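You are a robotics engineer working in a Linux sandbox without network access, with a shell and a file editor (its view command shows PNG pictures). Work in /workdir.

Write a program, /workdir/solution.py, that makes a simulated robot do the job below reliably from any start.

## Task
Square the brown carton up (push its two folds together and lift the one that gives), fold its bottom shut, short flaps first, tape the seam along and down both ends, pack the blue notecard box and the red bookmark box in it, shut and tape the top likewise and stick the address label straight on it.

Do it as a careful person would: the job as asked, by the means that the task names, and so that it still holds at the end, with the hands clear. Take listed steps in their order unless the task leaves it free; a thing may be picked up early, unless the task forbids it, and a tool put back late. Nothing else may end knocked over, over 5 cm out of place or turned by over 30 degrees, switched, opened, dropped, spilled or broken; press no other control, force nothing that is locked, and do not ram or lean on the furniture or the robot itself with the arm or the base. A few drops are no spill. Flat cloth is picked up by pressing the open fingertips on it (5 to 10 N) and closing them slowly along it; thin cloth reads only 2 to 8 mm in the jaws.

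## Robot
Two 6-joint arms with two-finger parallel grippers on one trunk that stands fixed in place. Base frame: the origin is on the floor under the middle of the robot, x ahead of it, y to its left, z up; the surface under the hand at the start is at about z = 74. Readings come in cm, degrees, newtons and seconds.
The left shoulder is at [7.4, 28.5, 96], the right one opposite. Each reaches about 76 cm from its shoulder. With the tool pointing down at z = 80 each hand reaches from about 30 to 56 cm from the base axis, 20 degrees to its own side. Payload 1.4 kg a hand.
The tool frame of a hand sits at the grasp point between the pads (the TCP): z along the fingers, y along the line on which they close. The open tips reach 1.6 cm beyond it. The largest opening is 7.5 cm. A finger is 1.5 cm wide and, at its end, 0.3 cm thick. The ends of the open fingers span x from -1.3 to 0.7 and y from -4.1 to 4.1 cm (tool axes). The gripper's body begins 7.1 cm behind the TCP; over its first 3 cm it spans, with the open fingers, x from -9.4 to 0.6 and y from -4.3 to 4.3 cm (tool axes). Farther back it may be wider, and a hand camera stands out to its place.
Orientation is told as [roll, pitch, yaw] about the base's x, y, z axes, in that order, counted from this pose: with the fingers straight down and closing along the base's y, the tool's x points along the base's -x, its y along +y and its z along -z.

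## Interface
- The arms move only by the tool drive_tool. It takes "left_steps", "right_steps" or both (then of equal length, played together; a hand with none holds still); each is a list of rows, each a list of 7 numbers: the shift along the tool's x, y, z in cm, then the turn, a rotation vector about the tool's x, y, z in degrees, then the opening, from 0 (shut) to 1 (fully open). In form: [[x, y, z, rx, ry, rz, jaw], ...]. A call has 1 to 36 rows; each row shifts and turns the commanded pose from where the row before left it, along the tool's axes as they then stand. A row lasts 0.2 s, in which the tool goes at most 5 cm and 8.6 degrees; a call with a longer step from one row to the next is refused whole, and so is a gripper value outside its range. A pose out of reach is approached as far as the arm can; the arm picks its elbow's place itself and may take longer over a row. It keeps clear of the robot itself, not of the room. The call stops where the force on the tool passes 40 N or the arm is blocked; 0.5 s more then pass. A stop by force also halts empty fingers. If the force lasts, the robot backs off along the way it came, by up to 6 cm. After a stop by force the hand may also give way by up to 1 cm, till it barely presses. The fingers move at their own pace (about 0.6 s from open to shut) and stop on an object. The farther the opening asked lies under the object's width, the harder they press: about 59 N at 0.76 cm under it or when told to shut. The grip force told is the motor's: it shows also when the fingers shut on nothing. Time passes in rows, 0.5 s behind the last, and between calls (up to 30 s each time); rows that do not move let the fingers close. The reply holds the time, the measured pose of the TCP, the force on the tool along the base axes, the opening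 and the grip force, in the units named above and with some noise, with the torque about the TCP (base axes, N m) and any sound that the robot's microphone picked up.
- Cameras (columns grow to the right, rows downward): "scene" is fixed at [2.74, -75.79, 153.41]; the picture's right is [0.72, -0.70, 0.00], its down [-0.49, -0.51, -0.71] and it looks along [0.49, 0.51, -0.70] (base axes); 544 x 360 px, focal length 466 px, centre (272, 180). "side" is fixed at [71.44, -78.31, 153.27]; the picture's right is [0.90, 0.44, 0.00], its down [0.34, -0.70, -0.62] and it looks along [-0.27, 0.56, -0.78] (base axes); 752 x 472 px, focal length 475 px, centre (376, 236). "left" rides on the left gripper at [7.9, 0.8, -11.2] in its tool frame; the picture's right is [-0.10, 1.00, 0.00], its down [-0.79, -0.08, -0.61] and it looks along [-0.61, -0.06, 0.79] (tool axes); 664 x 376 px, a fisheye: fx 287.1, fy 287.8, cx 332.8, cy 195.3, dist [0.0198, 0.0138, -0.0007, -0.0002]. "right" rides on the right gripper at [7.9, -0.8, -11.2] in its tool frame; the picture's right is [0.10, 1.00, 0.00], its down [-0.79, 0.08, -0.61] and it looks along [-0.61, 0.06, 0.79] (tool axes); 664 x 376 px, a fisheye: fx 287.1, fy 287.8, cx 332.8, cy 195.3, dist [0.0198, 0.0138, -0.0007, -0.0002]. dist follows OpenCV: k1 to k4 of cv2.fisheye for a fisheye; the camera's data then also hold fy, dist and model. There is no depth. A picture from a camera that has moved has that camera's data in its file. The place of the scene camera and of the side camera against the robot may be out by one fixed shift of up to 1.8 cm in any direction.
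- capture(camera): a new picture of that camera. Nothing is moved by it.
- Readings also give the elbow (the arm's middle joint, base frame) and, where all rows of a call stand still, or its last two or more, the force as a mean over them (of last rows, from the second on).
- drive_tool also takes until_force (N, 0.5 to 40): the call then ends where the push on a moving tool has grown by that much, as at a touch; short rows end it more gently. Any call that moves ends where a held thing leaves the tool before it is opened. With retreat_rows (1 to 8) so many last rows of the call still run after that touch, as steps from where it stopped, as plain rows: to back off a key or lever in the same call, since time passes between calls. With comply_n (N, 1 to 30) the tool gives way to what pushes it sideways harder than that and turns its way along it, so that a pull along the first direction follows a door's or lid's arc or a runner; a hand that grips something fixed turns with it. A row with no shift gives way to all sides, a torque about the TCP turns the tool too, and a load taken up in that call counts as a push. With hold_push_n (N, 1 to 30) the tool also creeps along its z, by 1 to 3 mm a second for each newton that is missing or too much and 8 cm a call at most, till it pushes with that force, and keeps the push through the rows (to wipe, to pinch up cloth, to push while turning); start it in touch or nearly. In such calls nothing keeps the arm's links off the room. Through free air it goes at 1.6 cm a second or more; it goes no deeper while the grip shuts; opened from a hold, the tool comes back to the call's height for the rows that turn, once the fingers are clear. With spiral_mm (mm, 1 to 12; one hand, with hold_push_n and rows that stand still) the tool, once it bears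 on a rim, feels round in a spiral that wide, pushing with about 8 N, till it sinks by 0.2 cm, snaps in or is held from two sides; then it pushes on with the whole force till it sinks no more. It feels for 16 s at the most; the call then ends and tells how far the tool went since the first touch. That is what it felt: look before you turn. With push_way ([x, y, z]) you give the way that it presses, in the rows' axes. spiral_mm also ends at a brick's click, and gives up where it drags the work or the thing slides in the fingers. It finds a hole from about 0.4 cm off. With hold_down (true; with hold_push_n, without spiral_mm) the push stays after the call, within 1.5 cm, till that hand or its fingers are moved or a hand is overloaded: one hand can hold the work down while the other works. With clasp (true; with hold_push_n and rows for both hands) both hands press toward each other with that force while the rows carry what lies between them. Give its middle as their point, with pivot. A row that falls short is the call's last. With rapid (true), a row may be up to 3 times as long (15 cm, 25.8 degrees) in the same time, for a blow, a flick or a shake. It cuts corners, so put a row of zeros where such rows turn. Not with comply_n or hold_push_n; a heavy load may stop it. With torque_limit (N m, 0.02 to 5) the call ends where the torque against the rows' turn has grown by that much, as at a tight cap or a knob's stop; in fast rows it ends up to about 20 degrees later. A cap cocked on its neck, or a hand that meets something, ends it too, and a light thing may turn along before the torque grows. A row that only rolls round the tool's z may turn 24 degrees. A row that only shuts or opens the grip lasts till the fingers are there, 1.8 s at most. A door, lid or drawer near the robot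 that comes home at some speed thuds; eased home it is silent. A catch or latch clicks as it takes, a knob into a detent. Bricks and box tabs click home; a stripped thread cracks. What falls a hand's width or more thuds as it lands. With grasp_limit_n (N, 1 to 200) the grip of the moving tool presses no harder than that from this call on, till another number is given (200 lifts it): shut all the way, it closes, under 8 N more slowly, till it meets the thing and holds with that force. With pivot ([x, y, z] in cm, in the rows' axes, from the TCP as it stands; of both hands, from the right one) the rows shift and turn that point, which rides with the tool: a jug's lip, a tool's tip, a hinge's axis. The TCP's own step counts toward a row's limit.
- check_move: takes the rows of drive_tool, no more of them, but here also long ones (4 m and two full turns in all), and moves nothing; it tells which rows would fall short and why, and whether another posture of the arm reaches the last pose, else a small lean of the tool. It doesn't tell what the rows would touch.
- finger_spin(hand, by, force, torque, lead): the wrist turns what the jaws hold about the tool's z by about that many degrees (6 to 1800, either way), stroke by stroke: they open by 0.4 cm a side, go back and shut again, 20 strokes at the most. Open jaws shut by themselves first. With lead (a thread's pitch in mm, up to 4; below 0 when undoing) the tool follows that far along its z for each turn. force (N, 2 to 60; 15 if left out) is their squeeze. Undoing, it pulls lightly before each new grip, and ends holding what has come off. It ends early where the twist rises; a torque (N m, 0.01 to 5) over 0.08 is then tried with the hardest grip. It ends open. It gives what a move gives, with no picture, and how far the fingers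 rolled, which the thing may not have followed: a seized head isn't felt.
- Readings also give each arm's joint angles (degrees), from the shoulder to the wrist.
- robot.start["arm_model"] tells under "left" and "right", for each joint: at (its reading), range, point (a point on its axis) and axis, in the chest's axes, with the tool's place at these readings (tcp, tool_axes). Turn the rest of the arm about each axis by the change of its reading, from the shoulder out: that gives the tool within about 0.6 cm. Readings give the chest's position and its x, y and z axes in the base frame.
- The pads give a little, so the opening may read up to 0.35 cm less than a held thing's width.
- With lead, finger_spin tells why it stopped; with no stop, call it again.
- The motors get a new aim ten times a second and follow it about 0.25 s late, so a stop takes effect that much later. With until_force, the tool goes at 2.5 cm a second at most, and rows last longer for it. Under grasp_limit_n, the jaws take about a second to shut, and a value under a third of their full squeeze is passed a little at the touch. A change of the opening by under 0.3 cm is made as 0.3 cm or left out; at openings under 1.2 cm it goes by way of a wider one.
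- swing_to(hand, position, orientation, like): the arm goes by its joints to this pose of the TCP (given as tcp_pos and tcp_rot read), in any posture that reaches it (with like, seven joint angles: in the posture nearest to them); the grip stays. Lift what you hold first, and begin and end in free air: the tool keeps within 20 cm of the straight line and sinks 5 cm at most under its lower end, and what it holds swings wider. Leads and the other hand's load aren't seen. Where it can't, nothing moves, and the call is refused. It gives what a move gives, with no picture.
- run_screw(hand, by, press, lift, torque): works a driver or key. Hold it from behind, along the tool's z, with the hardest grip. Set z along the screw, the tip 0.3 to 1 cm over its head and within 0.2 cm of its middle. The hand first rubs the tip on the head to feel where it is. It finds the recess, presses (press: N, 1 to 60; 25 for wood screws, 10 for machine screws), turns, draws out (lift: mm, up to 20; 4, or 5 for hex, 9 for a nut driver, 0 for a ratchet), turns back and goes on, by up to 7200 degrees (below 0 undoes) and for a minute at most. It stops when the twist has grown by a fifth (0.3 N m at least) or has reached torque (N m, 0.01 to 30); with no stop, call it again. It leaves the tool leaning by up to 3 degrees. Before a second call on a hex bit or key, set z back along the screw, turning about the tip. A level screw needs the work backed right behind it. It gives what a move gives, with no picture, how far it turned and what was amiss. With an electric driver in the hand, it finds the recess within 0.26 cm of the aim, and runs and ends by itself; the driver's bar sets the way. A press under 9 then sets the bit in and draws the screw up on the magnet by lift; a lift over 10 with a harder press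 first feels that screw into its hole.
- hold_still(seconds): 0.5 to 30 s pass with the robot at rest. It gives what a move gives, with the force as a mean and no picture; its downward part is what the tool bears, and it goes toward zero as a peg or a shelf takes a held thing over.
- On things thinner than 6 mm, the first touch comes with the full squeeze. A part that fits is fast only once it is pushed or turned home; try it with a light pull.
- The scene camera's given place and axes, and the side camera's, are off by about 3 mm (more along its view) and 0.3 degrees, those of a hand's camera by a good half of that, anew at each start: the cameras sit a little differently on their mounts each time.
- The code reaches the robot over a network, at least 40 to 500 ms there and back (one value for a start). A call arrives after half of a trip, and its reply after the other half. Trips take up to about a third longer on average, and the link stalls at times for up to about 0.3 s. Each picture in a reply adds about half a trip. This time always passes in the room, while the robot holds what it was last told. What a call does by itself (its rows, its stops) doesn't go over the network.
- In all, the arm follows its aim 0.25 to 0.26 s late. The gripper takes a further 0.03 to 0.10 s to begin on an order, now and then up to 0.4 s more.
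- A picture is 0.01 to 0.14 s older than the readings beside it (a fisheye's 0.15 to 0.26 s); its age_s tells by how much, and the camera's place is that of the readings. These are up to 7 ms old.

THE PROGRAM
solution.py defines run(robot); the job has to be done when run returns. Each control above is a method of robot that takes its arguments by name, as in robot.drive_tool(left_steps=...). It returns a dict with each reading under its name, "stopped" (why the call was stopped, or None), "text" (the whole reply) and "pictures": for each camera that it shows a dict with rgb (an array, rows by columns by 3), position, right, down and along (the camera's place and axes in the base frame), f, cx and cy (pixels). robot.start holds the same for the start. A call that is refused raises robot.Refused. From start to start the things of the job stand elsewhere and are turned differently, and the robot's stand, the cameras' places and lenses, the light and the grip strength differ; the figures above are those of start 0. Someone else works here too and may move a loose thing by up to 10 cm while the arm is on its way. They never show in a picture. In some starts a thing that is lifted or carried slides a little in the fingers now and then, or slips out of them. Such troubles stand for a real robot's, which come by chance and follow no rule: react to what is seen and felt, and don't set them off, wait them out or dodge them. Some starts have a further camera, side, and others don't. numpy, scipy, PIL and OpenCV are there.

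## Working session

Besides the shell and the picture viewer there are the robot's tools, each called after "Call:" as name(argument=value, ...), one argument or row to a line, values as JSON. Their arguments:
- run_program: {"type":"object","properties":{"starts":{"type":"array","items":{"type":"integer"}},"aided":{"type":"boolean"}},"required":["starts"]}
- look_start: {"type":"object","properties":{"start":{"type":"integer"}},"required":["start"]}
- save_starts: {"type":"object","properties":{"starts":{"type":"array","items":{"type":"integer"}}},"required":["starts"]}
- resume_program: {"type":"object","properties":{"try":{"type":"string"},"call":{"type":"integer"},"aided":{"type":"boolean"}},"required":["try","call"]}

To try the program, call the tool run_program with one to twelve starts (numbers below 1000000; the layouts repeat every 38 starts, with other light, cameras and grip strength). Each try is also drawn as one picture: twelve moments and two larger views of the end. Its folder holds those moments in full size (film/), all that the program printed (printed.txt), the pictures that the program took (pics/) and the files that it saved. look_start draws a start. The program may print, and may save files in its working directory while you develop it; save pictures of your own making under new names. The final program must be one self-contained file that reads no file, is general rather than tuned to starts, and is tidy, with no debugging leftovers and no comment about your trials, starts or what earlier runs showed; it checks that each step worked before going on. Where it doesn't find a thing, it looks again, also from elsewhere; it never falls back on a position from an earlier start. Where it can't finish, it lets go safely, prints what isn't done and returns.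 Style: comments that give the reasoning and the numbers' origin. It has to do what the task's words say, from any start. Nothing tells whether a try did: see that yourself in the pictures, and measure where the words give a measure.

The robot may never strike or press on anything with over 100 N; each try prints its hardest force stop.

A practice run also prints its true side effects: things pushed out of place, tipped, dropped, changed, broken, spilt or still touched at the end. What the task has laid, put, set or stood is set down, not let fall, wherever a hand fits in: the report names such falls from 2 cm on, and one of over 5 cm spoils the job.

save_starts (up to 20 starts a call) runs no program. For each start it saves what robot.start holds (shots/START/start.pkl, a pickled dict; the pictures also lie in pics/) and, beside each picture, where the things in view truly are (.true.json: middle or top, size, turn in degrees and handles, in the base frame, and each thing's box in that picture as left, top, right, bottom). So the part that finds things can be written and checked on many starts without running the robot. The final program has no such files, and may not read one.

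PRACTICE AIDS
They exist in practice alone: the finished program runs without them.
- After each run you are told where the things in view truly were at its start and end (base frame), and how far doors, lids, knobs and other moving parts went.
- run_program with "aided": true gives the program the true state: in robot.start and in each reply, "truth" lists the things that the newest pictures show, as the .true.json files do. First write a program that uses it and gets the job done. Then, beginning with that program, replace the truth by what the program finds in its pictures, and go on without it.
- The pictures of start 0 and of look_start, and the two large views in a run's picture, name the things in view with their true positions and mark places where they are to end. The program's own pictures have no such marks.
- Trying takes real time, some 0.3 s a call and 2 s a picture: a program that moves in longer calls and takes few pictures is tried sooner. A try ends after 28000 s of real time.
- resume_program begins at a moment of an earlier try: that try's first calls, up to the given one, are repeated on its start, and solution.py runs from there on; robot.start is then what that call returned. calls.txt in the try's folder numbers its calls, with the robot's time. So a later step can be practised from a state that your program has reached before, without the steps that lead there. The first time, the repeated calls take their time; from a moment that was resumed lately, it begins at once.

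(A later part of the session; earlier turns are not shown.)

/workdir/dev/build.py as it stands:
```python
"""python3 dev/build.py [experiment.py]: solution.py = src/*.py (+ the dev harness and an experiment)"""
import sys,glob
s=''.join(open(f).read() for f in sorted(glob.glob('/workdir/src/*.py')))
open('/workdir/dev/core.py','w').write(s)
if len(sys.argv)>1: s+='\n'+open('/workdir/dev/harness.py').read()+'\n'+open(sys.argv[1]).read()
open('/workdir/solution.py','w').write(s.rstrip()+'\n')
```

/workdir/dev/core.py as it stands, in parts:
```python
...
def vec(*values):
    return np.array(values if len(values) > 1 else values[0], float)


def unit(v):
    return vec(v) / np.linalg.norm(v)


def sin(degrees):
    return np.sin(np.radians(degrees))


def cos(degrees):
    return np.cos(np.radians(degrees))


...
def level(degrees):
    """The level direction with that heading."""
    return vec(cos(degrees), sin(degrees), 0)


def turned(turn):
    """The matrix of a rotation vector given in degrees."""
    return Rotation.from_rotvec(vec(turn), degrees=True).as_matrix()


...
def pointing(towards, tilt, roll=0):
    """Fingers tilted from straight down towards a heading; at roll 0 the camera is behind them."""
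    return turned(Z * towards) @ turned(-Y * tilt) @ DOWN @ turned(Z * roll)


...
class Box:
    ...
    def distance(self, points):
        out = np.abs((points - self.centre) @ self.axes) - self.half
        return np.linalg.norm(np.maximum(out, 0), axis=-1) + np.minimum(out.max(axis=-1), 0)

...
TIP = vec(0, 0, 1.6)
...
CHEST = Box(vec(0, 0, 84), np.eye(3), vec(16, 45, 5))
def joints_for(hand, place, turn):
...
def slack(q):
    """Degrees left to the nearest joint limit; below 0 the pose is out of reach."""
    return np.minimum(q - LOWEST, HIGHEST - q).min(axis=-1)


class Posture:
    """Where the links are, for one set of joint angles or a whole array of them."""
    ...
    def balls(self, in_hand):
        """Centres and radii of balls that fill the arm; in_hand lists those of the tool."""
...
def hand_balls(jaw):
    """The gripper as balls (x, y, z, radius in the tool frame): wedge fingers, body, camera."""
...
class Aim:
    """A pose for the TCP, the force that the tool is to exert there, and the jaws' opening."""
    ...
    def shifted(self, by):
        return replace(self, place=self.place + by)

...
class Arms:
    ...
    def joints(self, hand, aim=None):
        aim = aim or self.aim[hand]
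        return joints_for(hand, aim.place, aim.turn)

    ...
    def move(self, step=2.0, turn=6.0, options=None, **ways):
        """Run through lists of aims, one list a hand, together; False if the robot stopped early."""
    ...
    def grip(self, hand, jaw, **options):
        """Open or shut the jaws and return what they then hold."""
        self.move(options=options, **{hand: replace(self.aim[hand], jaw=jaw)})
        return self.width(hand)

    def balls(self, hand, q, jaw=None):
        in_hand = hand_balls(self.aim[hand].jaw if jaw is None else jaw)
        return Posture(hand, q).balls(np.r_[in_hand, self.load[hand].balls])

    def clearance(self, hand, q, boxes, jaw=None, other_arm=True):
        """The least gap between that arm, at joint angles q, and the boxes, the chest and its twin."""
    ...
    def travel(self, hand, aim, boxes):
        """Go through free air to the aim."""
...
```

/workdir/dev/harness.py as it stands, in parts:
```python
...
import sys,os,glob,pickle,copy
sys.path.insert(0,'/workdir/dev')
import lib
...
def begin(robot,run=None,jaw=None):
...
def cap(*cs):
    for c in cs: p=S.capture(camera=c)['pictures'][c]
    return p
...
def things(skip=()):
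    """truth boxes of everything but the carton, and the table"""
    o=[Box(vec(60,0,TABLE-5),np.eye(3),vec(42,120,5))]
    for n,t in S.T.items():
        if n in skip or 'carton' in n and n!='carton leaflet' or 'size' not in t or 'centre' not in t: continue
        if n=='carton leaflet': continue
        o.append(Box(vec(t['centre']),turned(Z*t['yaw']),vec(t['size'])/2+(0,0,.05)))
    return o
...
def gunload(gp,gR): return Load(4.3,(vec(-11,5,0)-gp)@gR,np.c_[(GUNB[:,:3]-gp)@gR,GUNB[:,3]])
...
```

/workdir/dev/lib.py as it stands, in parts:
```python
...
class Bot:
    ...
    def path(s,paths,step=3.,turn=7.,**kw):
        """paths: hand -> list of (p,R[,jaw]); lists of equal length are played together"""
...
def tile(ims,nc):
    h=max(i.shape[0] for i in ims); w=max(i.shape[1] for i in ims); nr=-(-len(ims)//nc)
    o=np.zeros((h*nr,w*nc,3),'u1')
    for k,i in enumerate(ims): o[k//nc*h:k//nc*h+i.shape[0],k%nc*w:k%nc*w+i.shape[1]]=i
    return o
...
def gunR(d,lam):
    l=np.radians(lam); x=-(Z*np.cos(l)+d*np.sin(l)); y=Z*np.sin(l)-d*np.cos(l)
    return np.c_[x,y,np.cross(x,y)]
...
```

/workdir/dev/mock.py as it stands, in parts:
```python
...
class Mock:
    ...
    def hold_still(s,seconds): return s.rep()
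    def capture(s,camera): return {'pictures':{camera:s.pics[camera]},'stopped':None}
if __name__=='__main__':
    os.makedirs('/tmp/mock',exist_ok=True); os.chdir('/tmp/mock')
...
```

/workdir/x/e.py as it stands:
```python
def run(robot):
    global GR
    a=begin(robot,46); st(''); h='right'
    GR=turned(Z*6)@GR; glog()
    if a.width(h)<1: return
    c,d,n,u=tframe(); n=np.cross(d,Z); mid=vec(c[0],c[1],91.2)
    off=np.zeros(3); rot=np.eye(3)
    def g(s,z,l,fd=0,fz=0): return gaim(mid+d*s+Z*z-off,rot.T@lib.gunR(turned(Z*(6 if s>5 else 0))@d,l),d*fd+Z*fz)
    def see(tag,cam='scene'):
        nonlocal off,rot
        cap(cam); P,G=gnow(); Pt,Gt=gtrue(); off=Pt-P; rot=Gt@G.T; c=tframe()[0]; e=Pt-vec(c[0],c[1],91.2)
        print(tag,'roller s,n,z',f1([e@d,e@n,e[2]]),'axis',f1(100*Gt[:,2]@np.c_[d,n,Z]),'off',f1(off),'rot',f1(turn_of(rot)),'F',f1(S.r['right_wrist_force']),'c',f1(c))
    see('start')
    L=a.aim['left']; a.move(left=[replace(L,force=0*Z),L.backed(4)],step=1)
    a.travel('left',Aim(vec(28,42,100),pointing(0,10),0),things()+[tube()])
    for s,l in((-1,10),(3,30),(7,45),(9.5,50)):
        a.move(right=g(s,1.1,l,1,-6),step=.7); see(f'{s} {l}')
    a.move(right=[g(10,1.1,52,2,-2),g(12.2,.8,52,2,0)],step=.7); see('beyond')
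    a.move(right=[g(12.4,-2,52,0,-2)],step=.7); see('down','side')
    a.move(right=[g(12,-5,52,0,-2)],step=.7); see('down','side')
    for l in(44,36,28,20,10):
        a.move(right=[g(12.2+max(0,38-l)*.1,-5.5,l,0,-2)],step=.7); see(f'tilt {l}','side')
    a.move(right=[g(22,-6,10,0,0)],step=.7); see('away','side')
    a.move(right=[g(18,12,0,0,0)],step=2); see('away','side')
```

Call:
resume_program(
  try="046_start21",
  call=154,
  aided=true,
)

```text
start 21: the program ran to its end; ended at 310 s after 31 calls; force stops 0; side effects: order gun is still touched; picture: runs/051_start21/film.png
truly, at the start (base frame, cm): brown carton middle [46.4, -8.5, 74.2], turned -83.0 degrees; blue notecard box middle [51.0, 19.8, 75.6], turned 103.0 degrees; brown carton inside top [42.2, -9.0, 81.6], turned -83.0 degrees; red bookmark box middle [39.8, 17.4, 75.3], turned -173.0 degrees; address label middle [67.8, 4.6, 81.5], turned -98.0 degrees; brown carton front bottom flap middle [38.0, -9.6, 74.2], turned to 0.0 degrees (shut 90.0, open 0.0); brown carton left bottom flap middle [37.9, -6.3, 74.8], turned to 0.0 degrees (shut 90.0, open 0.0); brown carton back bottom flap middle [39.8, -24.0, 75.1], turned to 0.0 degrees (shut 90.0, open 0.0); brown carton right bottom flap middle [40.6, -27.1, 74.4], turned to -0.0 degrees (shut 90.0, open 0.0); brown carton left wall middle [46.0, -5.3, 74.8], turned to 2.0 degrees (shut 90.0, open 0.0); brown carton back wall middle [48.3, -22.9, 75.1], turned to 178.0 degrees (shut 90.0, open 0.0); brown carton right wall middle [48.7, -26.1, 74.4], turned to 2.0 degrees (shut 90.0, open 0.0); brown carton left top flap middle [54.0, -4.2, 74.8], turned to 0.0 degrees (shut 90.0, open 0.0); brown carton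 front top flap middle [54.9, -7.4, 74.2], turned to 0.0 degrees (shut 90.0, open 0.0); brown carton back top flap middle [56.7, -21.8, 75.1], turned to 0.0 degrees (shut 90.0, open 0.0); brown carton right top flap middle [56.7, -25.1, 74.4], turned to -0.0 degrees (shut 90.0, open 0.0)
truly, at the end (base frame, cm): brown carton middle [36.3, -13.9, 86.1], turned -84.0 degrees; blue notecard box middle [51.0, 19.8, 75.6], turned 103.0 degrees; brown carton inside top [43.7, -13.1, 90.4], turned -84.0 degrees; red bookmark box middle [39.5, 18.3, 75.3], turned -172.0 degrees; address label middle [67.8, 4.6, 81.5], turned -98.0 degrees; red tape gun middle [42.5, 2.0, 117.2], turned 142.0 degrees; brown carton left bottom flap middle [42.9, -6.2, 90.6], turned to 90.0 degrees (shut 90.0, open 0.0); brown carton back bottom flap middle [47.4, -12.8, 91.0], turned to 89.9 degrees (shut 90.0, open 0.0); brown carton front bottom flap middle [40.0, -13.5, 90.9], turned to 90.3 degrees (shut 90.0, open 0.0); brown carton left wall middle [42.6, -2.5, 86.1], turned to 89.6 degrees (shut 90.0, open 0.0); brown carton right bottom flap middle [44.5, -20.1, 90.6], turned to 90.0 degrees (shut 90.0, open 0.0); brown carton back wall middle [51.1, -12.4, 86.1], turned to 90.4 degrees (shut 90.0, open 0.0)
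truly, parts that move: brown carton front bottom flap turns from 90 (shut) to 0 (open) degrees: 0 at the start, 0 to 90.3 on the way, 90.3 at the end; brown carton left bottom flap turns from 90 (shut) to 0 (open) degrees: 0 at the start, 0 to 90 on the way, 90 at the end; brown carton back bottom flap turns from 90 (shut) to 0 (open) degrees: 0 at the start, 0 to 89.9 on the way, 89.9 at the end; brown carton right bottom flap turns from 90 (shut) to 0 (open) degrees: -0 at the start, -0 to 90 on the way, 90 at the end; brown carton left wall turns from 90 (shut) to 0 (open) degrees: 2 at the start, 2 to 89.6 on the way, 89.6 at the end; brown carton back wall turns from 90 (shut) to 0 (open) degrees: 178 at the start, 90.4 to 178 on the way, 90.4 at the end; brown carton right wall turns from 90 (shut) to 0 (open) degrees: 2 at the start, 2 to 89.6 on the way, 89.6 at the end; brown carton left top flap turns from 90 (shut) to 0 (open) degrees: 0 at the start, 0 to 0 on the way, 0 at the end
```

```bash
cd /workdir; ./lg 51 | grep -v '^$' | tail -24;  ./vw 51 side 8 43 -1 89 17 320
```

```text
 c[43.5 -11.3 86.1] hd95 dz0.00 th90 sh90 B:90,90,90,90 T:0,-0,0,2 L[42.8 -8.5 91.3] e[0.0 0.1 0.0] F[-0.7 -0.6 12.9] w2.7 R[44.8 -15.2 113.3] e[0.1 0.1 -0.2] F[-0.5 -0.9 1.8] w2.2
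 roller [43.1 -15.3 93.4] true-read [1.2 -0.6 -1.1] F [-0.5 -0.9 1.8] 
start roller s,n,z [-5.4 1.1 1.0] axis [-4.3 -99.8 -3.5] off [1.9 -1.4 -1.2] rot [-2.9 -2.7 2.5] F [-0.5 -0.9 1.8] c [43.5 -11.3 86.1]
   HEARD rip
-1 10 roller s,n,z [-0.5 0.3 1.0] axis [2.7 -100.0 0.0] off [1.8 -1.5 -1.4] rot [-3.1 -2.4 0.8] F [-0.8 -1.5 0.8] c [43.5 -11.3 86.1]
   HEARD rip, rip
3 30 roller s,n,z [3.5 1.0 1.0] axis [-2.7 -100.0 0.0] off [2.5 -1.8 -0.9] rot [-3.9 -2.9 1.9] F [-0.9 -2.0 -1.5] c [43.5 -11.3 86.1]
   HEARD rip, rip, rip
7 45 roller s,n,z [8.0 1.0 0.9] axis [-13.4 -99.1 -0.0] off [3.2 -1.7 -0.7] rot [-4.0 -3.0 3.5] F [0.0 0.7 2.3] c [43.5 -11.3 86.1]
   HEARD rip
9.5 50 roller s,n,z [13.1 0.1 -2.9] axis [-15.5 -98.7 5.2] off [3.0 -1.4 -1.6] rot [-3.9 -1.4 4.5] F [-0.1 -4.1 -4.9] c [43.5 -11.3 86.1]
beyond roller s,n,z [14.3 1.0 1.1] axis [-12.4 -99.2 -1.7] off [3.5 -1.5 -0.6] rot [-4.4 -2.7 4.0] F [-0.7 -2.5 -4.1] c [43.5 -11.3 86.1]
down roller s,n,z [13.3 -0.1 -3.4] axis [-12.6 -99.1 3.5] off [3.4 -1.4 -0.8] rot [-3.7 -1.9 4.9] F [0.9 0.9 -4.3] c [43.5 -11.3 86.1]
down roller s,n,z [13.1 -0.0 -6.5] axis [-10.1 -99.5 1.7] off [3.3 -1.4 -0.8] rot [-4.0 -2.5 3.7] F [-0.4 2.4 -3.3] c [43.5 -11.3 86.1]
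tilt 44 roller s,n,z [12.8 -0.3 -6.9] axis [-12.1 -99.3 1.7] off [3.2 -1.5 -0.9] rot [-3.8 -2.9 4.2] F [-1.3 -4.6 -4.9] c [43.5 -11.3 86.1]
tilt 36 roller s,n,z [12.9 -0.6 -7.0] axis [-10.5 -99.4 3.5] off [2.7 -1.7 -1.1] rot [-3.9 -2.5 4.0] F [0.3 4.4 -3.0] c [43.4 -11.4 86.1]
tilt 28 roller s,n,z [13.9 -0.5 -6.8] axis [-8.7 -99.6 1.7] off [2.6 -1.6 -1.3] rot [-3.5 -3.1 2.3] F [0.7 3.8 -4.0] c [43.5 -11.5 86.1]
tilt 20 roller s,n,z [14.8 -0.8 -6.6] axis [-13.4 -99.0 3.5] off [2.2 -1.5 -1.5] rot [-3.3 -2.6 3.5] F [0.3 2.7 -3.2] c [43.5 -11.8 86.1]
tilt 10 roller s,n,z [16.5 -0.7 -6.7] axis [-6.5 -99.8 1.7] off [2.2 -1.6 -1.7] rot [-3.7 -3.2 0.6] F [1.6 2.7 -2.0] c [43.8 -13.2 86.1]
   HEARD snap
away roller s,n,z [23.6 0.5 -5.9] axis [-9.6 -99.5 0.0] off [2.6 -1.9 -1.7] rot [-3.9 -3.6 0.4] F [-1.7 -5.1 -5.8] c [43.8 -13.2 86.1]
away roller s,n,z [20.4 -0.9 11.8] axis [-13.6 -99.1 1.7] off [1.7 -1.4 -1.9] rot [-3.5 -2.7 2.7] F [-2.1 -3.3 -7.2] c [43.8 -13.2 86.1]
```

View /workdir/v/a.png

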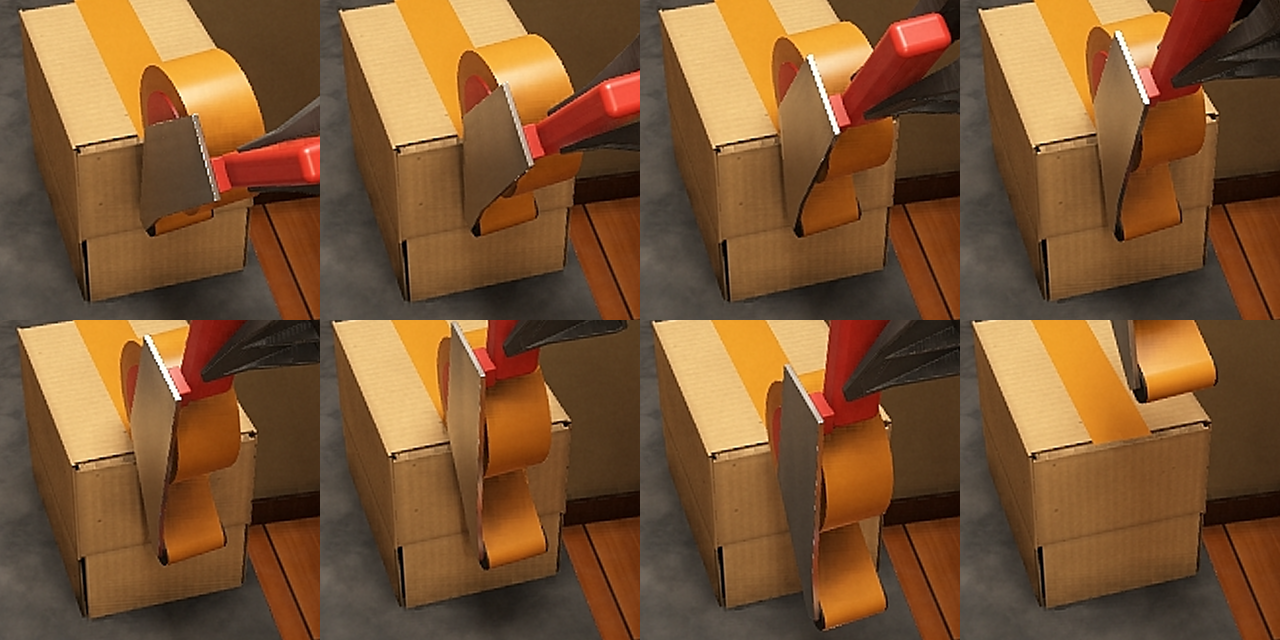

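```bash
cd /workdir; python3 - <<'E'
s=open('x/e.py').read()
s=s[:s.index("    for s,l in((-1,10)")]+'''    for s,l in((-1,10),(3,30),(6,45),(7.5,50)):
        a.move(right=g(s,1.1,l,0,-4),step=.7); see(f'{s} {l}')
    a.move(right=[g(9,1.1,52,0,-2),g(11.5,.6,52,0,0)],step=.7); see('beyond')
    for s,z in((11.8,-1),(11.2,-2),(10.6,-3),(10,-4),(9.4,-5)):
        a.move(right=[g(s,z,52,0,0)],step=.7); see('down','side')
    for l in(44,36,28,20):
        a.move(right=[g(9.4,-4.5,l,0,0)],step=.7); see(f'tilt {l}','side')
    a.move(right=[g(14,-3,20,0,0),g(16,12,10,0,0)],step=1.5); see('away','side')
'''
open('x/e.py','w').write(s)
E
python3 dev/build.py x/e.py; python3 dev/mock.py r46 2>&1 | tail -1
```

```text
sol.GiveUp: the right hand cannot reach [ 38.  23. 108.]
```

Call:
resume_program(
  try="046_start21",
  call=154,
  aided=true,
)

```text
start 21: the program crashed; ended at 304 s after 31 calls; force stops 0; side effects: order gun is still touched; picture: runs/052_start21/film.png
truly, at the start (base frame, cm): brown carton middle [46.4, -8.5, 74.2], turned -83.0 degrees; blue notecard box middle [51.0, 19.8, 75.6], turned 103.0 degrees; brown carton inside top [42.2, -9.0, 81.6], turned -83.0 degrees; red bookmark box middle [39.8, 17.4, 75.3], turned -173.0 degrees; address label middle [67.8, 4.6, 81.5], turned -98.0 degrees; brown carton front bottom flap middle [38.0, -9.6, 74.2], turned to 0.0 degrees (shut 90.0, open 0.0); brown carton left bottom flap middle [37.9, -6.3, 74.8], turned to 0.0 degrees (shut 90.0, open 0.0); brown carton back bottom flap middle [39.8, -24.0, 75.1], turned to 0.0 degrees (shut 90.0, open 0.0); brown carton right bottom flap middle [40.6, -27.1, 74.4], turned to -0.0 degrees (shut 90.0, open 0.0); brown carton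 left wall middle [46.0, -5.3, 74.8], turned to 2.0 degrees (shut 90.0, open 0.0); brown carton back wall middle [48.3, -22.9, 75.1], turned to 178.0 degrees (shut 90.0, open 0.0); brown carton right wall middle [48.7, -26.1, 74.4], turned to 2.0 degrees (shut 90.0, open 0.0); brown carton left top flap middle [54.0, -4.2, 74.8], turned to 0.0 degrees (shut 90.0, open 0.0); brown carton front top flap middle [54.9, -7.4, 74.2], turned to 0.0 degrees (shut 90.0, open 0.0); brown carton back top flap middle [56.7, -21.8, 75.1], turned to 0.0 degrees (shut 90.0, open 0.0); brown carton right top flap middle [56.7, -25.1, 74.4], turned to -0.0 degrees (shut 90.0, open 0.0)
truly, at the end (base frame, cm): brown carton middle [36.3, -15.4, 86.1], turned -83.0 degrees; blue notecard box middle [51.0, 19.8, 75.6], turned 103.0 degrees; brown carton inside top [43.6, -14.4, 90.4], turned -83.0 degrees; red bookmark box middle [39.5, 18.3, 75.3], turned -172.0 degrees; address label middle [67.8, 4.6, 81.5], turned -98.0 degrees; red tape gun middle [42.6, -1.4, 101.7], turned -78.0 degrees; brown carton left bottom flap middle [42.7, -7.5, 90.6], turned to 90.0 degrees (shut 90.0, open 0.0); brown carton left wall middle [42.3, -3.9, 86.1], turned to 89.6 degrees (shut 90.0, open 0.0); brown carton front bottom flap middle [39.9, -14.9, 90.9], turned to 90.3 degrees (shut 90.0, open 0.0); brown carton back bottom flap middle [47.4, -14.0, 91.0], turned to 89.9 degrees (shut 90.0, open 0.0); brown carton back wall middle [51.0, -13.6, 86.1], turned to 90.4 degrees (shut 90.0, open 0.0); brown carton right bottom flap middle [44.6, -21.4, 90.6], turned to 90.0 degrees (shut 90.0, open 0.0); brown carton left top flap middle [42.3, -3.9, 78.0], turned to 0.0 degrees (shut 90.0,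 open 0.0); brown carton right wall middle [45.0, -25.1, 86.1], turned to 89.6 degrees (shut 90.0, open 0.0); brown carton back top flap middle [50.9, -13.6, 77.6], turned to 1.3 degrees (shut 90.0, open 0.0); brown carton front top flap middle [36.3, -15.4, 77.6], turned to 0.2 degrees (shut 90.0, open 0.0)
truly, parts that move: brown carton front bottom flap turns from 90 (shut) to 0 (open) degrees: 0 at the start, 0 to 90.3 on the way, 90.3 at the end; brown carton left bottom flap turns from 90 (shut) to 0 (open) degrees: 0 at the start, 0 to 90 on the way, 90 at the end; brown carton back bottom flap turns from 90 (shut) to 0 (open) degrees: 0 at the start, 0 to 89.9 on the way, 89.9 at the end; brown carton right bottom flap turns from 90 (shut) to 0 (open) degrees: -0 at the start, -0 to 90 on the way, 90 at the end; brown carton left wall turns from 90 (shut) to 0 (open) degrees: 2 at the start, 2 to 89.6 on the way, 89.6 at the end; brown carton back wall turns from 90 (shut) to 0 (open) degrees: 178 at the start, 90.4 to 178 on the way, 90.4 at the end; brown carton right wall turns from 90 (shut) to 0 (open) degrees: 2 at the start, 2 to 89.6 on the way, 89.6 at the end; brown carton left top flap turns from 90 (shut) to 0 (open) degrees: 0 at the start, 0 to 0 on the way, 0 at the end
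Traceback (most recent call last):
  File "solution.py", line 509, in run
    a.move(right=[g(14,-3,20,0,0),g(16,12,10,0,0)],step=1.5); see('away','side')
    ~~~~~~^^^^^^^^^^^^^^^^^^^^^^^^^^^^^^^^^^^^^^^^^^^^^^^^^^
  File "solution.py", line 271, in move
    new[hand] = (aim, self.command_for(hand, aim))
                      ~~~~~~~~~~~~~~~~^^^^^^^^^^^
  File "solution.py", line 255, in command_for
    raise GiveUp(f"the {hand} hand cannot reach {aim.place.round()}")
<run_path>.GiveUp: the right hand cannot reach [ 41.   5. 125.]
```

```bash
cd /workdir; ./lg 52 | grep -v '^$' | tail -22
```

```text
 c[43.5 -11.3 86.1] hd95 dz0.00 th90 sh90 B:90,90,90,90 T:0,-0,0,2 L[42.8 -8.5 91.3] e[0.0 0.1 0.0] F[-0.7 -0.6 12.9] w2.7 R[44.8 -15.2 113.3] e[0.1 0.1 -0.2] F[-0.5 -0.9 1.8] w2.2
 roller [43.1 -15.3 93.4] true-read [1.2 -0.6 -1.1] F [-0.5 -0.9 1.8] 
start roller s,n,z [-5.4 1.1 1.0] axis [-4.3 -99.8 -3.5] off [1.9 -1.4 -1.2] rot [-2.9 -2.7 2.5] F [-0.5 -0.9 1.8] c [43.5 -11.3 86.1]
   HEARD rip
-1 10 roller s,n,z [-2.0 0.3 1.0] axis [3.2 -99.9 -0.0] off [1.8 -1.7 -1.4] rot [-3.6 -2.4 1.5] F [-0.9 -1.3 -0.8] c [43.5 -11.3 86.1]
   HEARD rip, rip
3 30 roller s,n,z [2.4 0.5 1.0] axis [-1.1 -100.0 1.7] off [2.4 -1.8 -1.0] rot [-3.7 -2.3 2.8] F [-1.0 -2.0 -3.2] c [43.5 -11.3 86.1]
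6 45 roller s,n,z [6.2 0.6 0.9] axis [-11.8 -99.3 1.7] off [3.0 -1.5 -0.8] rot [-3.5 -2.3 3.6] F [-0.6 -2.4 -1.6] c [43.5 -11.3 86.1]
7.5 50 roller s,n,z [7.4 0.6 1.0] axis [-10.4 -99.5 -0.0] off [3.4 -1.6 -0.6] rot [-4.1 -2.7 3.7] F [1.3 1.7 -0.4] c [43.5 -11.3 86.1]
   HEARD snap
beyond roller s,n,z [11.2 0.3 0.9] axis [-11.0 -99.4 1.7] off [3.5 -1.6 -0.5] rot [-4.3 -2.3 4.3] F [-0.7 -5.3 -5.4] c [43.5 -11.3 86.1]
down roller s,n,z [12.2 0.3 -1.1] axis [-9.2 -99.6 -0.0] off [3.5 -1.4 -0.8] rot [-4.0 -2.6 3.6] F [1.3 4.6 -2.3] c [43.5 -11.5 86.1]
down roller s,n,z [12.1 0.1 -2.5] axis [-11.0 -99.4 1.7] off [3.4 -1.4 -0.7] rot [-4.0 -2.3 4.3] F [0.2 5.3 -3.0] c [43.5 -12.1 86.1]
down roller s,n,z [12.1 0.1 -3.3] axis [-12.4 -99.2 1.7] off [3.4 -1.3 -0.6] rot [-4.1 -2.1 5.3] F [0.2 -0.5 -4.7] c [43.5 -12.5 86.1]
down roller s,n,z [12.0 0.4 -4.4] axis [-10.1 -99.5 -0.0] off [3.4 -1.5 -0.5] rot [-4.4 -2.6 4.6] F [-0.4 -3.2 -4.4] c [43.5 -13.2 86.1]
down roller s,n,z [12.0 0.3 -5.2] axis [-10.1 -99.5 -0.0] off [3.4 -1.5 -0.5] rot [-4.4 -2.7 4.4] F [-0.2 3.0 -4.2] c [43.5 -13.7 86.1]
tilt 44 roller s,n,z [12.1 -0.1 -5.0] axis [-9.3 -99.6 -0.0] off [3.1 -1.4 -0.9] rot [-3.8 -3.0 3.8] F [0.9 1.6 -3.7] c [43.5 -13.8 86.1]
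tilt 36 roller s,n,z [12.4 0.1 -5.0] axis [-10.0 -99.5 -0.0] off [2.9 -1.6 -1.0] rot [-3.9 -3.0 3.6] F [-0.5 1.5 -4.4] c [43.5 -14.1 86.1]
tilt 28 roller s,n,z [12.7 -0.1 -4.9] axis [-6.5 -99.8 0.0] off [2.5 -1.6 -1.2] rot [-3.9 -3.3 1.4] F [0.6 4.4 -2.9] c [43.6 -14.3 86.1]
tilt 20 roller s,n,z [13.5 0.1 -4.7] axis [-10.8 -99.4 -0.0] off [2.3 -1.2 -1.4] rot [-2.8 -3.0 1.5] F [0.3 2.3 -2.2] c [43.6 -14.5 86.1]
```

```bash
cd /workdir
cat > /tmp/s1.py <<'E'
import sys; sys.path.insert(0,'/workdir/dev')
from core import *
import lib
GUNB=vec([(x,3.45,0,1.8) for x in(-28,-25,-22,-19)]+[(-10+3*cos(k),6.05+3*sin(k),z,2.4) for k in range(0,360,60) for z in(-.8,.8)]+[(-1,1,z,2.2) for z in(-1,1)]+[(-4,1.5,0,2.5),(-16,2.5,0,2.5)])
def gunq(c,hd,top,path,a=15):
    GP,GR=lib.grip(1,a,20); d=level(hd); q=[]
    for s,z,l in path:
        G=lib.gunR(d,l); P=vec(*c,top)+d*s+Z*z; q.append(joints_for('right',P+G@GP,G@GR))
    q=vec(q); balls=np.r_[hand_balls(.3),np.c_[(GUNB[:,:3]-GP)@GR,GUNB[:,3]]]
    C,r=Posture('right',q).balls(balls)
    return q,C,r
FIRST=[(-15,-4.5,-30),(-11.8,-4.5,-30),(-11,1.1,-10),(-5,1.1,0)]
LAST=[(8,1.1,40),(12.5,1,48),(12,-5.5,48),(13,-5,25),(16,3,25)]
OR=[(t,k,r) for t in range(-135,61,15) for k in(15,30,45,60) for r in(-90,-45,0,45,90)]
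ORM=[pointing(*o) for o in OR]
def hold(c,hd,top,pts,C,r):
    d=level(hd); n=np.cross(d,Z); best=(-99,)
    C=C.reshape(-1,3); r=np.tile(r,len(C)//len(r))
    for s,m in pts:
        p=vec(*c,top)+d*s+n*m
        q=vec([joints_for('left',p-R@TIP,R) for R in ORM]); sl=slack(q); ok=np.where(sl>10)[0]
        if not len(ok): continue
        L,lr=Posture('left',q[ok]).balls(hand_balls(0))
        gap=(np.linalg.norm(L[:,:,None]-C,axis=-1)-lr[:,None]-r).min(axis=(1,2))
        gap=np.minimum(gap,(CHEST.distance(L[:,2:])-lr[2:]).min(axis=1))
        i=gap.argmax()
        if gap[i]>best[0]: best=(round(gap[i],1),(s,m),OR[ok[i]],int(sl[ok[i]]))
    return best
if __name__=='__main__':
  for hd in(105,120,135,150):
    for c in[(x,y) for x in(38,44,50) for y in(-22,-14,-6)]:
        o=[]
        for top in(91.2,84.4):
            q,C,r=gunq(c,hd,top,FIRST+LAST); sl=slack(q).min(); ch=(CHEST.distance(C[:,2:])-r[2:]).min(); tb=(C[...,2]-r).min()-74
            o.append(f'sl{sl:.0f} ch{ch:.0f} tb{tb:.0f}')
            if sl>5: o.append(str(hold(c,hd,top,[(s,m) for s in(-8,-2,4) for m in(-5.5,5.5)],C[4:],r)).replace('np.float64',''))
        print(hd,c,*o)
E
time python3 /tmp/s1.py
```

```text
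105 (38, -22) sl19 ch8 tb11 ((-1.3), (4, 5.5), (-105, 60, -90), 22) sl19 ch2 tb4 ((-0.4), (4, 5.5), (-105, 60, 0), 36)
105 (38, -14) sl17 ch8 tb11 ((-2.0), (4, 5.5), (-90, 60, -45), 40) sl17 ch2 tb4 ((-1.9), (4, 5.5), (-90, 60, -45), 40)
105 (38, -6) sl15 ch8 tb11 ((-3.9), (4, -5.5), (-60, 15, 90), 26) sl15 ch2 tb4 ((-3.9), (-2, -5.5), (-75, 30, 90), 12)
105 (44, -22) sl27 ch11 tb11 ((-3.0), (4, 5.5), (-75, 60, -90), 50) sl27 ch7 tb4 ((-2.6), (4, 5.5), (-90, 60, 0), 45)
105 (44, -14) sl24 ch11 tb11 ((-3.1), (4, 5.5), (-90, 60, 0), 39) sl24 ch7 tb4 ((-2.7), (4, 5.5), (-90, 60, -45), 38)
105 (44, -6) sl21 ch11 tb11 ((-3.6), (4, 5.5), (30, 60, 90), 20) sl21 ch7 tb4 ((-3.4), (4, -5.5), (-15, 30, -45), 43)
105 (50, -22) sl32 ch15 tb11 ((-3.6), (4, 5.5), (-75, 60, -45), 17) sl32 ch12 tb4 ((-3.1), (4, 5.5), (-75, 60, -90), 32)
105 (50, -14) sl30 ch15 tb11 ((-3.7), (4, 5.5), (-75, 60, -45), 45) sl30 ch13 tb4 ((-3.1), (4, 5.5), (-90, 60, -45), 17)
105 (50, -6) sl24 ch15 tb11 ((-3.8), (4, -5.5), (-15, 30, -45), 47) sl26 ch13 tb4 ((-3.7), (-2, -5.5), (-45, 45, -45), 75)
120 (38, -22) sl17 ch7 tb11 ((3.3), (4, 5.5), (-105, 60, -45), 35) sl17 ch1 tb4 ((3.3), (4, 5.5), (-105, 60, -45), 35)
120 (38, -14) sl24 ch7 tb11 ((2.8), (4, 5.5), (-90, 60, -45), 40) sl24 ch1 tb4 ((2.8), (4, 5.5), (-90, 60, -45), 40)
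120 (38, -6) sl23 ch7 tb11 ((0.0), (4, 5.5), (-75, 60, -45), 45) sl23 ch1 tb4 ((-0.2), (4, 5.5), (-75, 60, -45), 45)
120 (44, -22) sl21 ch9 tb11 ((2.0), (4, 5.5), (-90, 60, -45), 39) sl21 ch4 tb4 ((2.8), (4, 5.5), (-90, 60, -45), 43)
120 (44, -14) sl28 ch9 tb11 ((0.6), (4, 5.5), (-90, 60, -45), 38) sl28 ch4 tb4 ((2.7), (4, 5.5), (-90, 60, -45), 38)
120 (44, -6) sl30 ch9 tb11 ((-0.6), (4, 5.5), (-90, 60, 0), 34) sl30 ch4 tb4 ((-0.1), (4, 5.5), (-90, 60, -45), 33)
120 (50, -22) sl24 ch12 tb11 ((-0.3), (4, 5.5), (-75, 60, -45), 34) sl24 ch9 tb4 ((-0.5), (4, 5.5), (-75, 60, -45), 41)
120 (50, -14) sl30 ch12 tb11 ((-0.6), (4, 5.5), (-90, 60, -90), 21) sl30 ch9 tb4 ((-0.5), (4, 5.5), (-90, 60, 0), 37)
120 (50, -6) sl37 ch12 tb11 ((-2.2), (4, 5.5), (-75, 60, 0), 43) sl37 ch9 tb4 ((-0.7), (4, 5.5), (-75, 60, -45), 41)
135 (38, -22) sl13 ch7 tb11 ((5.9), (-2, 5.5), (-90, 60, -45), 44) sl9 ch1 tb4 ((7.7), (-2, 5.5), (-105, 60, -45), 11)
135 (38, -14) sl18 ch7 tb11 ((6.9), (-2, 5.5), (-105, 60, -45), 32) sl18 ch1 tb4 ((6.8), (-2, 5.5), (-105, 60, -90), 31)
135 (38, -6) sl26 ch7 tb11 ((3.7), (4, 5.5), (-105, 60, -90), 28) sl26 ch1 tb4 ((3.6), (4, 5.5), (-105, 60, -90), 28)
135 (44, -22) sl-1 ch8 tb10 sl9 ch2 tb4 ((5.9), (-2, 5.5), (-90, 60, -45), 12)
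135 (44, -14) sl20 ch8 tb11 ((5.0), (-2, 5.5), (-90, 60, -45), 37) sl20 ch2 tb4 ((4.9), (-2, 5.5), (-90, 60, -45), 39)
135 (44, -6) sl28 ch8 tb11 ((2.9), (4, 5.5), (-90, 60, -45), 33) sl28 ch2 tb4 ((3.3), (4, 5.5), (-90, 60, -45), 33)
135 (50, -22) sl-1 ch11 tb9 sl-1 ch7 tb3
135 (50, -14) sl-1 ch11 tb10 sl-1 ch7 tb4
135 (50, -6) sl11 ch11 tb11 ((2.6), (4, 5.5), (-75, 60, -45), 41) sl29 ch7 tb4 ((2.8), (4, 5.5), (-75, 60, -45), 41)
150 (38, -22) sl-7 ch7 tb8 sl-4 ch1 tb3
150 (38, -14) sl-1 ch7 tb11 sl7 ch1 tb4 ((10.8), (-8, 5.5), (-90, 60, -45), 41)
150 (38, -6) sl19 ch7 tb11 ((10.2), (-8, 5.5), (-90, 60, -45), 36) sl19 ch1 tb4 ((10.9), (-8, 5.5), (-105, 60, -90), 18)
150 (44, -22) sl-1 ch8 tb7 sl-5 ch2 tb2
150 (44, -14) sl-1 ch8 tb9 sl-1 ch2 tb3
150 (44, -6) sl-1 ch8 tb10 sl-1 ch2 tb4
150 (50, -22) sl-1 ch11 tb6 sl-2 ch6 tb1
150 (50, -14) sl-1 ch11 tb8 sl-1 ch6 tb2
150 (50, -6) sl-1 ch11 tb8 sl-1 ch6 tb3
real	0m17.342s
user	0m15.906s
sys	0m1.243s
```

```bash
cd /workdir; cat > /tmp/s2.py <<'E'
exec(open('/tmp/s1.py').read().split("if __name__")[0].replace('lib.grip(1,a,20)','lib.grip(0,a,20)'))
FIRST=[(-15,-4.5,-10),(-11.8,-4.5,-10),(-11,1.1,-5),(-7.5,1.1,-5)]
OR=[(t,k,r) for t in range(-135,31,15) for k in(30,45,60) for r in(-90,-45,0,45,90)]
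ORM=[pointing(*o) for o in OR]
def holdseam(c,hd,top,ss,C,r):
    d=level(hd); n=np.cross(d,Z); best=(-99,)
    C=C.reshape(-1,3); r=np.tile(r,len(C)//len(r))
    Rs=[]
    for t in range(-150,31,10):
      for k in(20,35,50,62):
        for ro in range(-100,101,20):
            R=pointing(t,k,ro)
            if abs(R[2,1])<.12 and abs(R[:,1]@n)>.55: Rs.append(((t,k,ro),R))
    for s in ss:
        p=vec(*c,top)+d*s
        q=vec([joints_for('left',p-R@TIP,R) for _,R in Rs]); sl=slack(q); ok=np.where(sl>10)[0]
        if not len(ok): continue
        L,lr=Posture('left',q[ok]).balls(hand_balls(.4))
        gap=(np.linalg.norm(L[:,:,None]-C,axis=-1)-lr[:,None]-r).min(axis=(1,2))
        i=gap.argmax()
        if gap[i]>best[0]: best=(round(float(gap[i]),1),s,Rs[ok[i]][0],int(sl[ok[i]]))
    return best
for a in (15,):
  for hd in(-90,-75,-60,-45):
    for c in[(x,y) for x in(40,47) for y in(-20,-12,-4)]:
        o=[]
        for top in(91.2,84.4):
            q,C,r=gunq(c,hd,top,FIRST+LAST,a); sl=slack(q).min(); ch=(CHEST.distance(C[:,2:])-r[2:]).min(); tb=(C[...,2]-r).min()-74
            o.append(f'| sl{sl:.0f} ch{ch:.0f} tb{tb:.0f}')
            if sl>5: o.append(str(holdseam(c,hd,top,(-1,3,7),C[:4],r)))
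        print(a,hd,c,*o)
E
time python3 /tmp/s2.py
```

```text
15 -90 (40, -20) | sl-83 ch8 tb9 | sl-77 ch8 tb3
15 -90 (40, -12) | sl-84 ch6 tb8 | sl-77 ch6 tb3
15 -90 (40, -4) | sl-83 ch3 tb7 | sl-77 ch4 tb3
15 -90 (47, -20) | sl-81 ch10 tb8 | sl-76 ch9 tb3
15 -90 (47, -12) | sl-82 ch7 tb7 | sl-76 ch8 tb3
15 -90 (47, -4) | sl-82 ch5 tb7 | sl-76 ch5 tb3
15 -75 (40, -20) | sl-82 ch6 tb9 | sl-76 ch6 tb4
15 -75 (40, -12) | sl-82 ch3 tb8 | sl-76 ch3 tb3
15 -75 (40, -4) | sl-82 ch-0 tb8 | sl-76 ch-0 tb3
15 -75 (47, -20) | sl-80 ch7 tb8 | sl-75 ch8 tb3
15 -75 (47, -12) | sl-81 ch5 tb8 | sl-75 ch5 tb3
15 -75 (47, -4) | sl-80 ch2 tb7 | sl-75 ch2 tb3
15 -60 (40, -20) | sl-81 ch4 tb9 | sl-75 ch3 tb4
15 -60 (40, -12) | sl-81 ch1 tb9 | sl-75 ch-0 tb4
15 -60 (40, -4) | sl-81 ch-2 tb8 | sl-75 ch-3 tb3
15 -60 (47, -20) | sl-79 ch6 tb8 | sl-74 ch6 tb3
15 -60 (47, -12) | sl-79 ch3 tb8 | sl-74 ch3 tb3
15 -60 (47, -4) | sl-79 ch0 tb8 | sl-74 ch0 tb3
15 -45 (40, -20) | sl-82 ch3 tb9 | sl-75 ch2 tb3
15 -45 (40, -12) | sl-80 ch0 tb9 | sl-74 ch-2 tb3
15 -45 (40, -4) | sl-80 ch-2 tb8 | sl-74 ch-4 tb3
15 -45 (47, -20) | sl-80 ch5 tb8 | sl-74 ch5 tb3
15 -45 (47, -12) | sl-79 ch2 tb8 | sl-73 ch2 tb3
15 -45 (47, -4) | sl-78 ch-0 tb8 | sl-73 ch-1 tb3
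real	0m0.768s
user	0m0.792s
sys	0m0.084s
```

```bash
cd /workdir
cat > x/e.py <<'E'
def views(a,h,n,W,rng):
    o=[]
    while len(o)<n:
        R=pointing(rng.uniform(-90,70)*(1 if h=='left' else -1),rng.uniform(0,70),rng.uniform(-110,110))
        tgt=vec(rng.uniform(38,66),rng.uniform(-30,15),74)
        cam=tgt-R@unit([-.3,0,.95])*rng.uniform(25,45); A=Aim(cam-R@vec(7.9,0,-11.2),R,1)
        q=a.joints(h,A)
        if slack(q)>10 and a.clearance(h,q,W,1)>5: o.append((q,A))
    return tour(a,h,o)
def tour(a,h,o):
    q=a.joints(h); r=[]
    while o:
        i=np.argmin([np.abs(x-q).max() for x,_ in o]); q,A=o.pop(i); r.append(A)
    return r
def run(robot):
    a=begin(robot); rng=np.random.default_rng(1)
    W=things()+[Box(vec(80,-20,90),np.eye(3),vec(12,30,16))]
    a.travel('left',Aim(vec(25,45,100),pointing(20,10),1),W)
    for A in views(a,'right',12,W,rng):
        a.travel('right',A,W); S.hold_still(seconds=.5); cap('right')
    a.travel('right',Aim(vec(30,-50,100),pointing(0,10),1),W); S.hold_still(seconds=.5); cap('right')
    for A in views(a,'left',12,W,rng):
        a.travel('left',A,W); S.hold_still(seconds=.5); cap('left')
    a.travel('left',Aim(vec(25,45,100),pointing(20,10),1),W); cap('scene')
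    t=S.T['red tape gun']; G=turned(Z*t['yaw']); P=vec(t['centre'])+G@vec(14.3,-5.15,0)
    gp,gR=lib.grip(0,20,20.5); A=Aim(P+G@gp,G@gR,.7); h='right'
    a.travel(h,A.shifted(Z*9),W); a.move(right=A); cap('right'); a.grip(h,0); a.load[h]=gunload(gp,gR)
    a.move(right=replace(A,jaw=0).shifted(Z*10)); cap('right')
    W=things(['red tape gun'])+[Box(vec(80,-20,90),np.eye(3),vec(12,30,16))]
    o=[]
    while len(o)<30:
        q=rng.uniform([-50,-30,40,-70,-70,-100],[65,60,140,70,70,100]); P=Posture(h,q)
        if a.clearance(h,q,W,.3)>6 and P.place[2]<115 and 25<P.place[0]<58 and P.place[1]>-60: o.append((q,Aim(P.place,P.turn,0)))
    try:
        for A in tour(a,h,o):
            a.travel(h,A,W); S.hold_still(seconds=.5); cap('right')
    except GiveUp as e: print(e)
E
python3 dev/build.py x/e.py; python3 dev/mock.py 17;  python3 dev/mock.py 29
```

```text
mock ok 117 calls 767 rows
Traceback (most recent call last):
  File "/workdir/dev/mock.py", line 45, in <module>
    runpy.run_path('/workdir/solution.py',run_name='sol')['run'](m); print('mock ok',m.n,'calls',m.rows,'rows',file=sys.stderr)
    ~~~~~~~~~~~~~~~~~~~~~~~~~~~~~~~~~~~~~~~~~~~~~~~~~~~~~~~~~~~~^^^
  File "/workdir/solution.py", line 511, in run
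    t=S.T['red tape gun']; G=turned(Z*t['yaw']); P=vec(t['centre'])+G@vec(14.3,-5.15,0)
      ~~~^^^^^^^^^^^^^^^^
KeyError: 'red tape gun'
```

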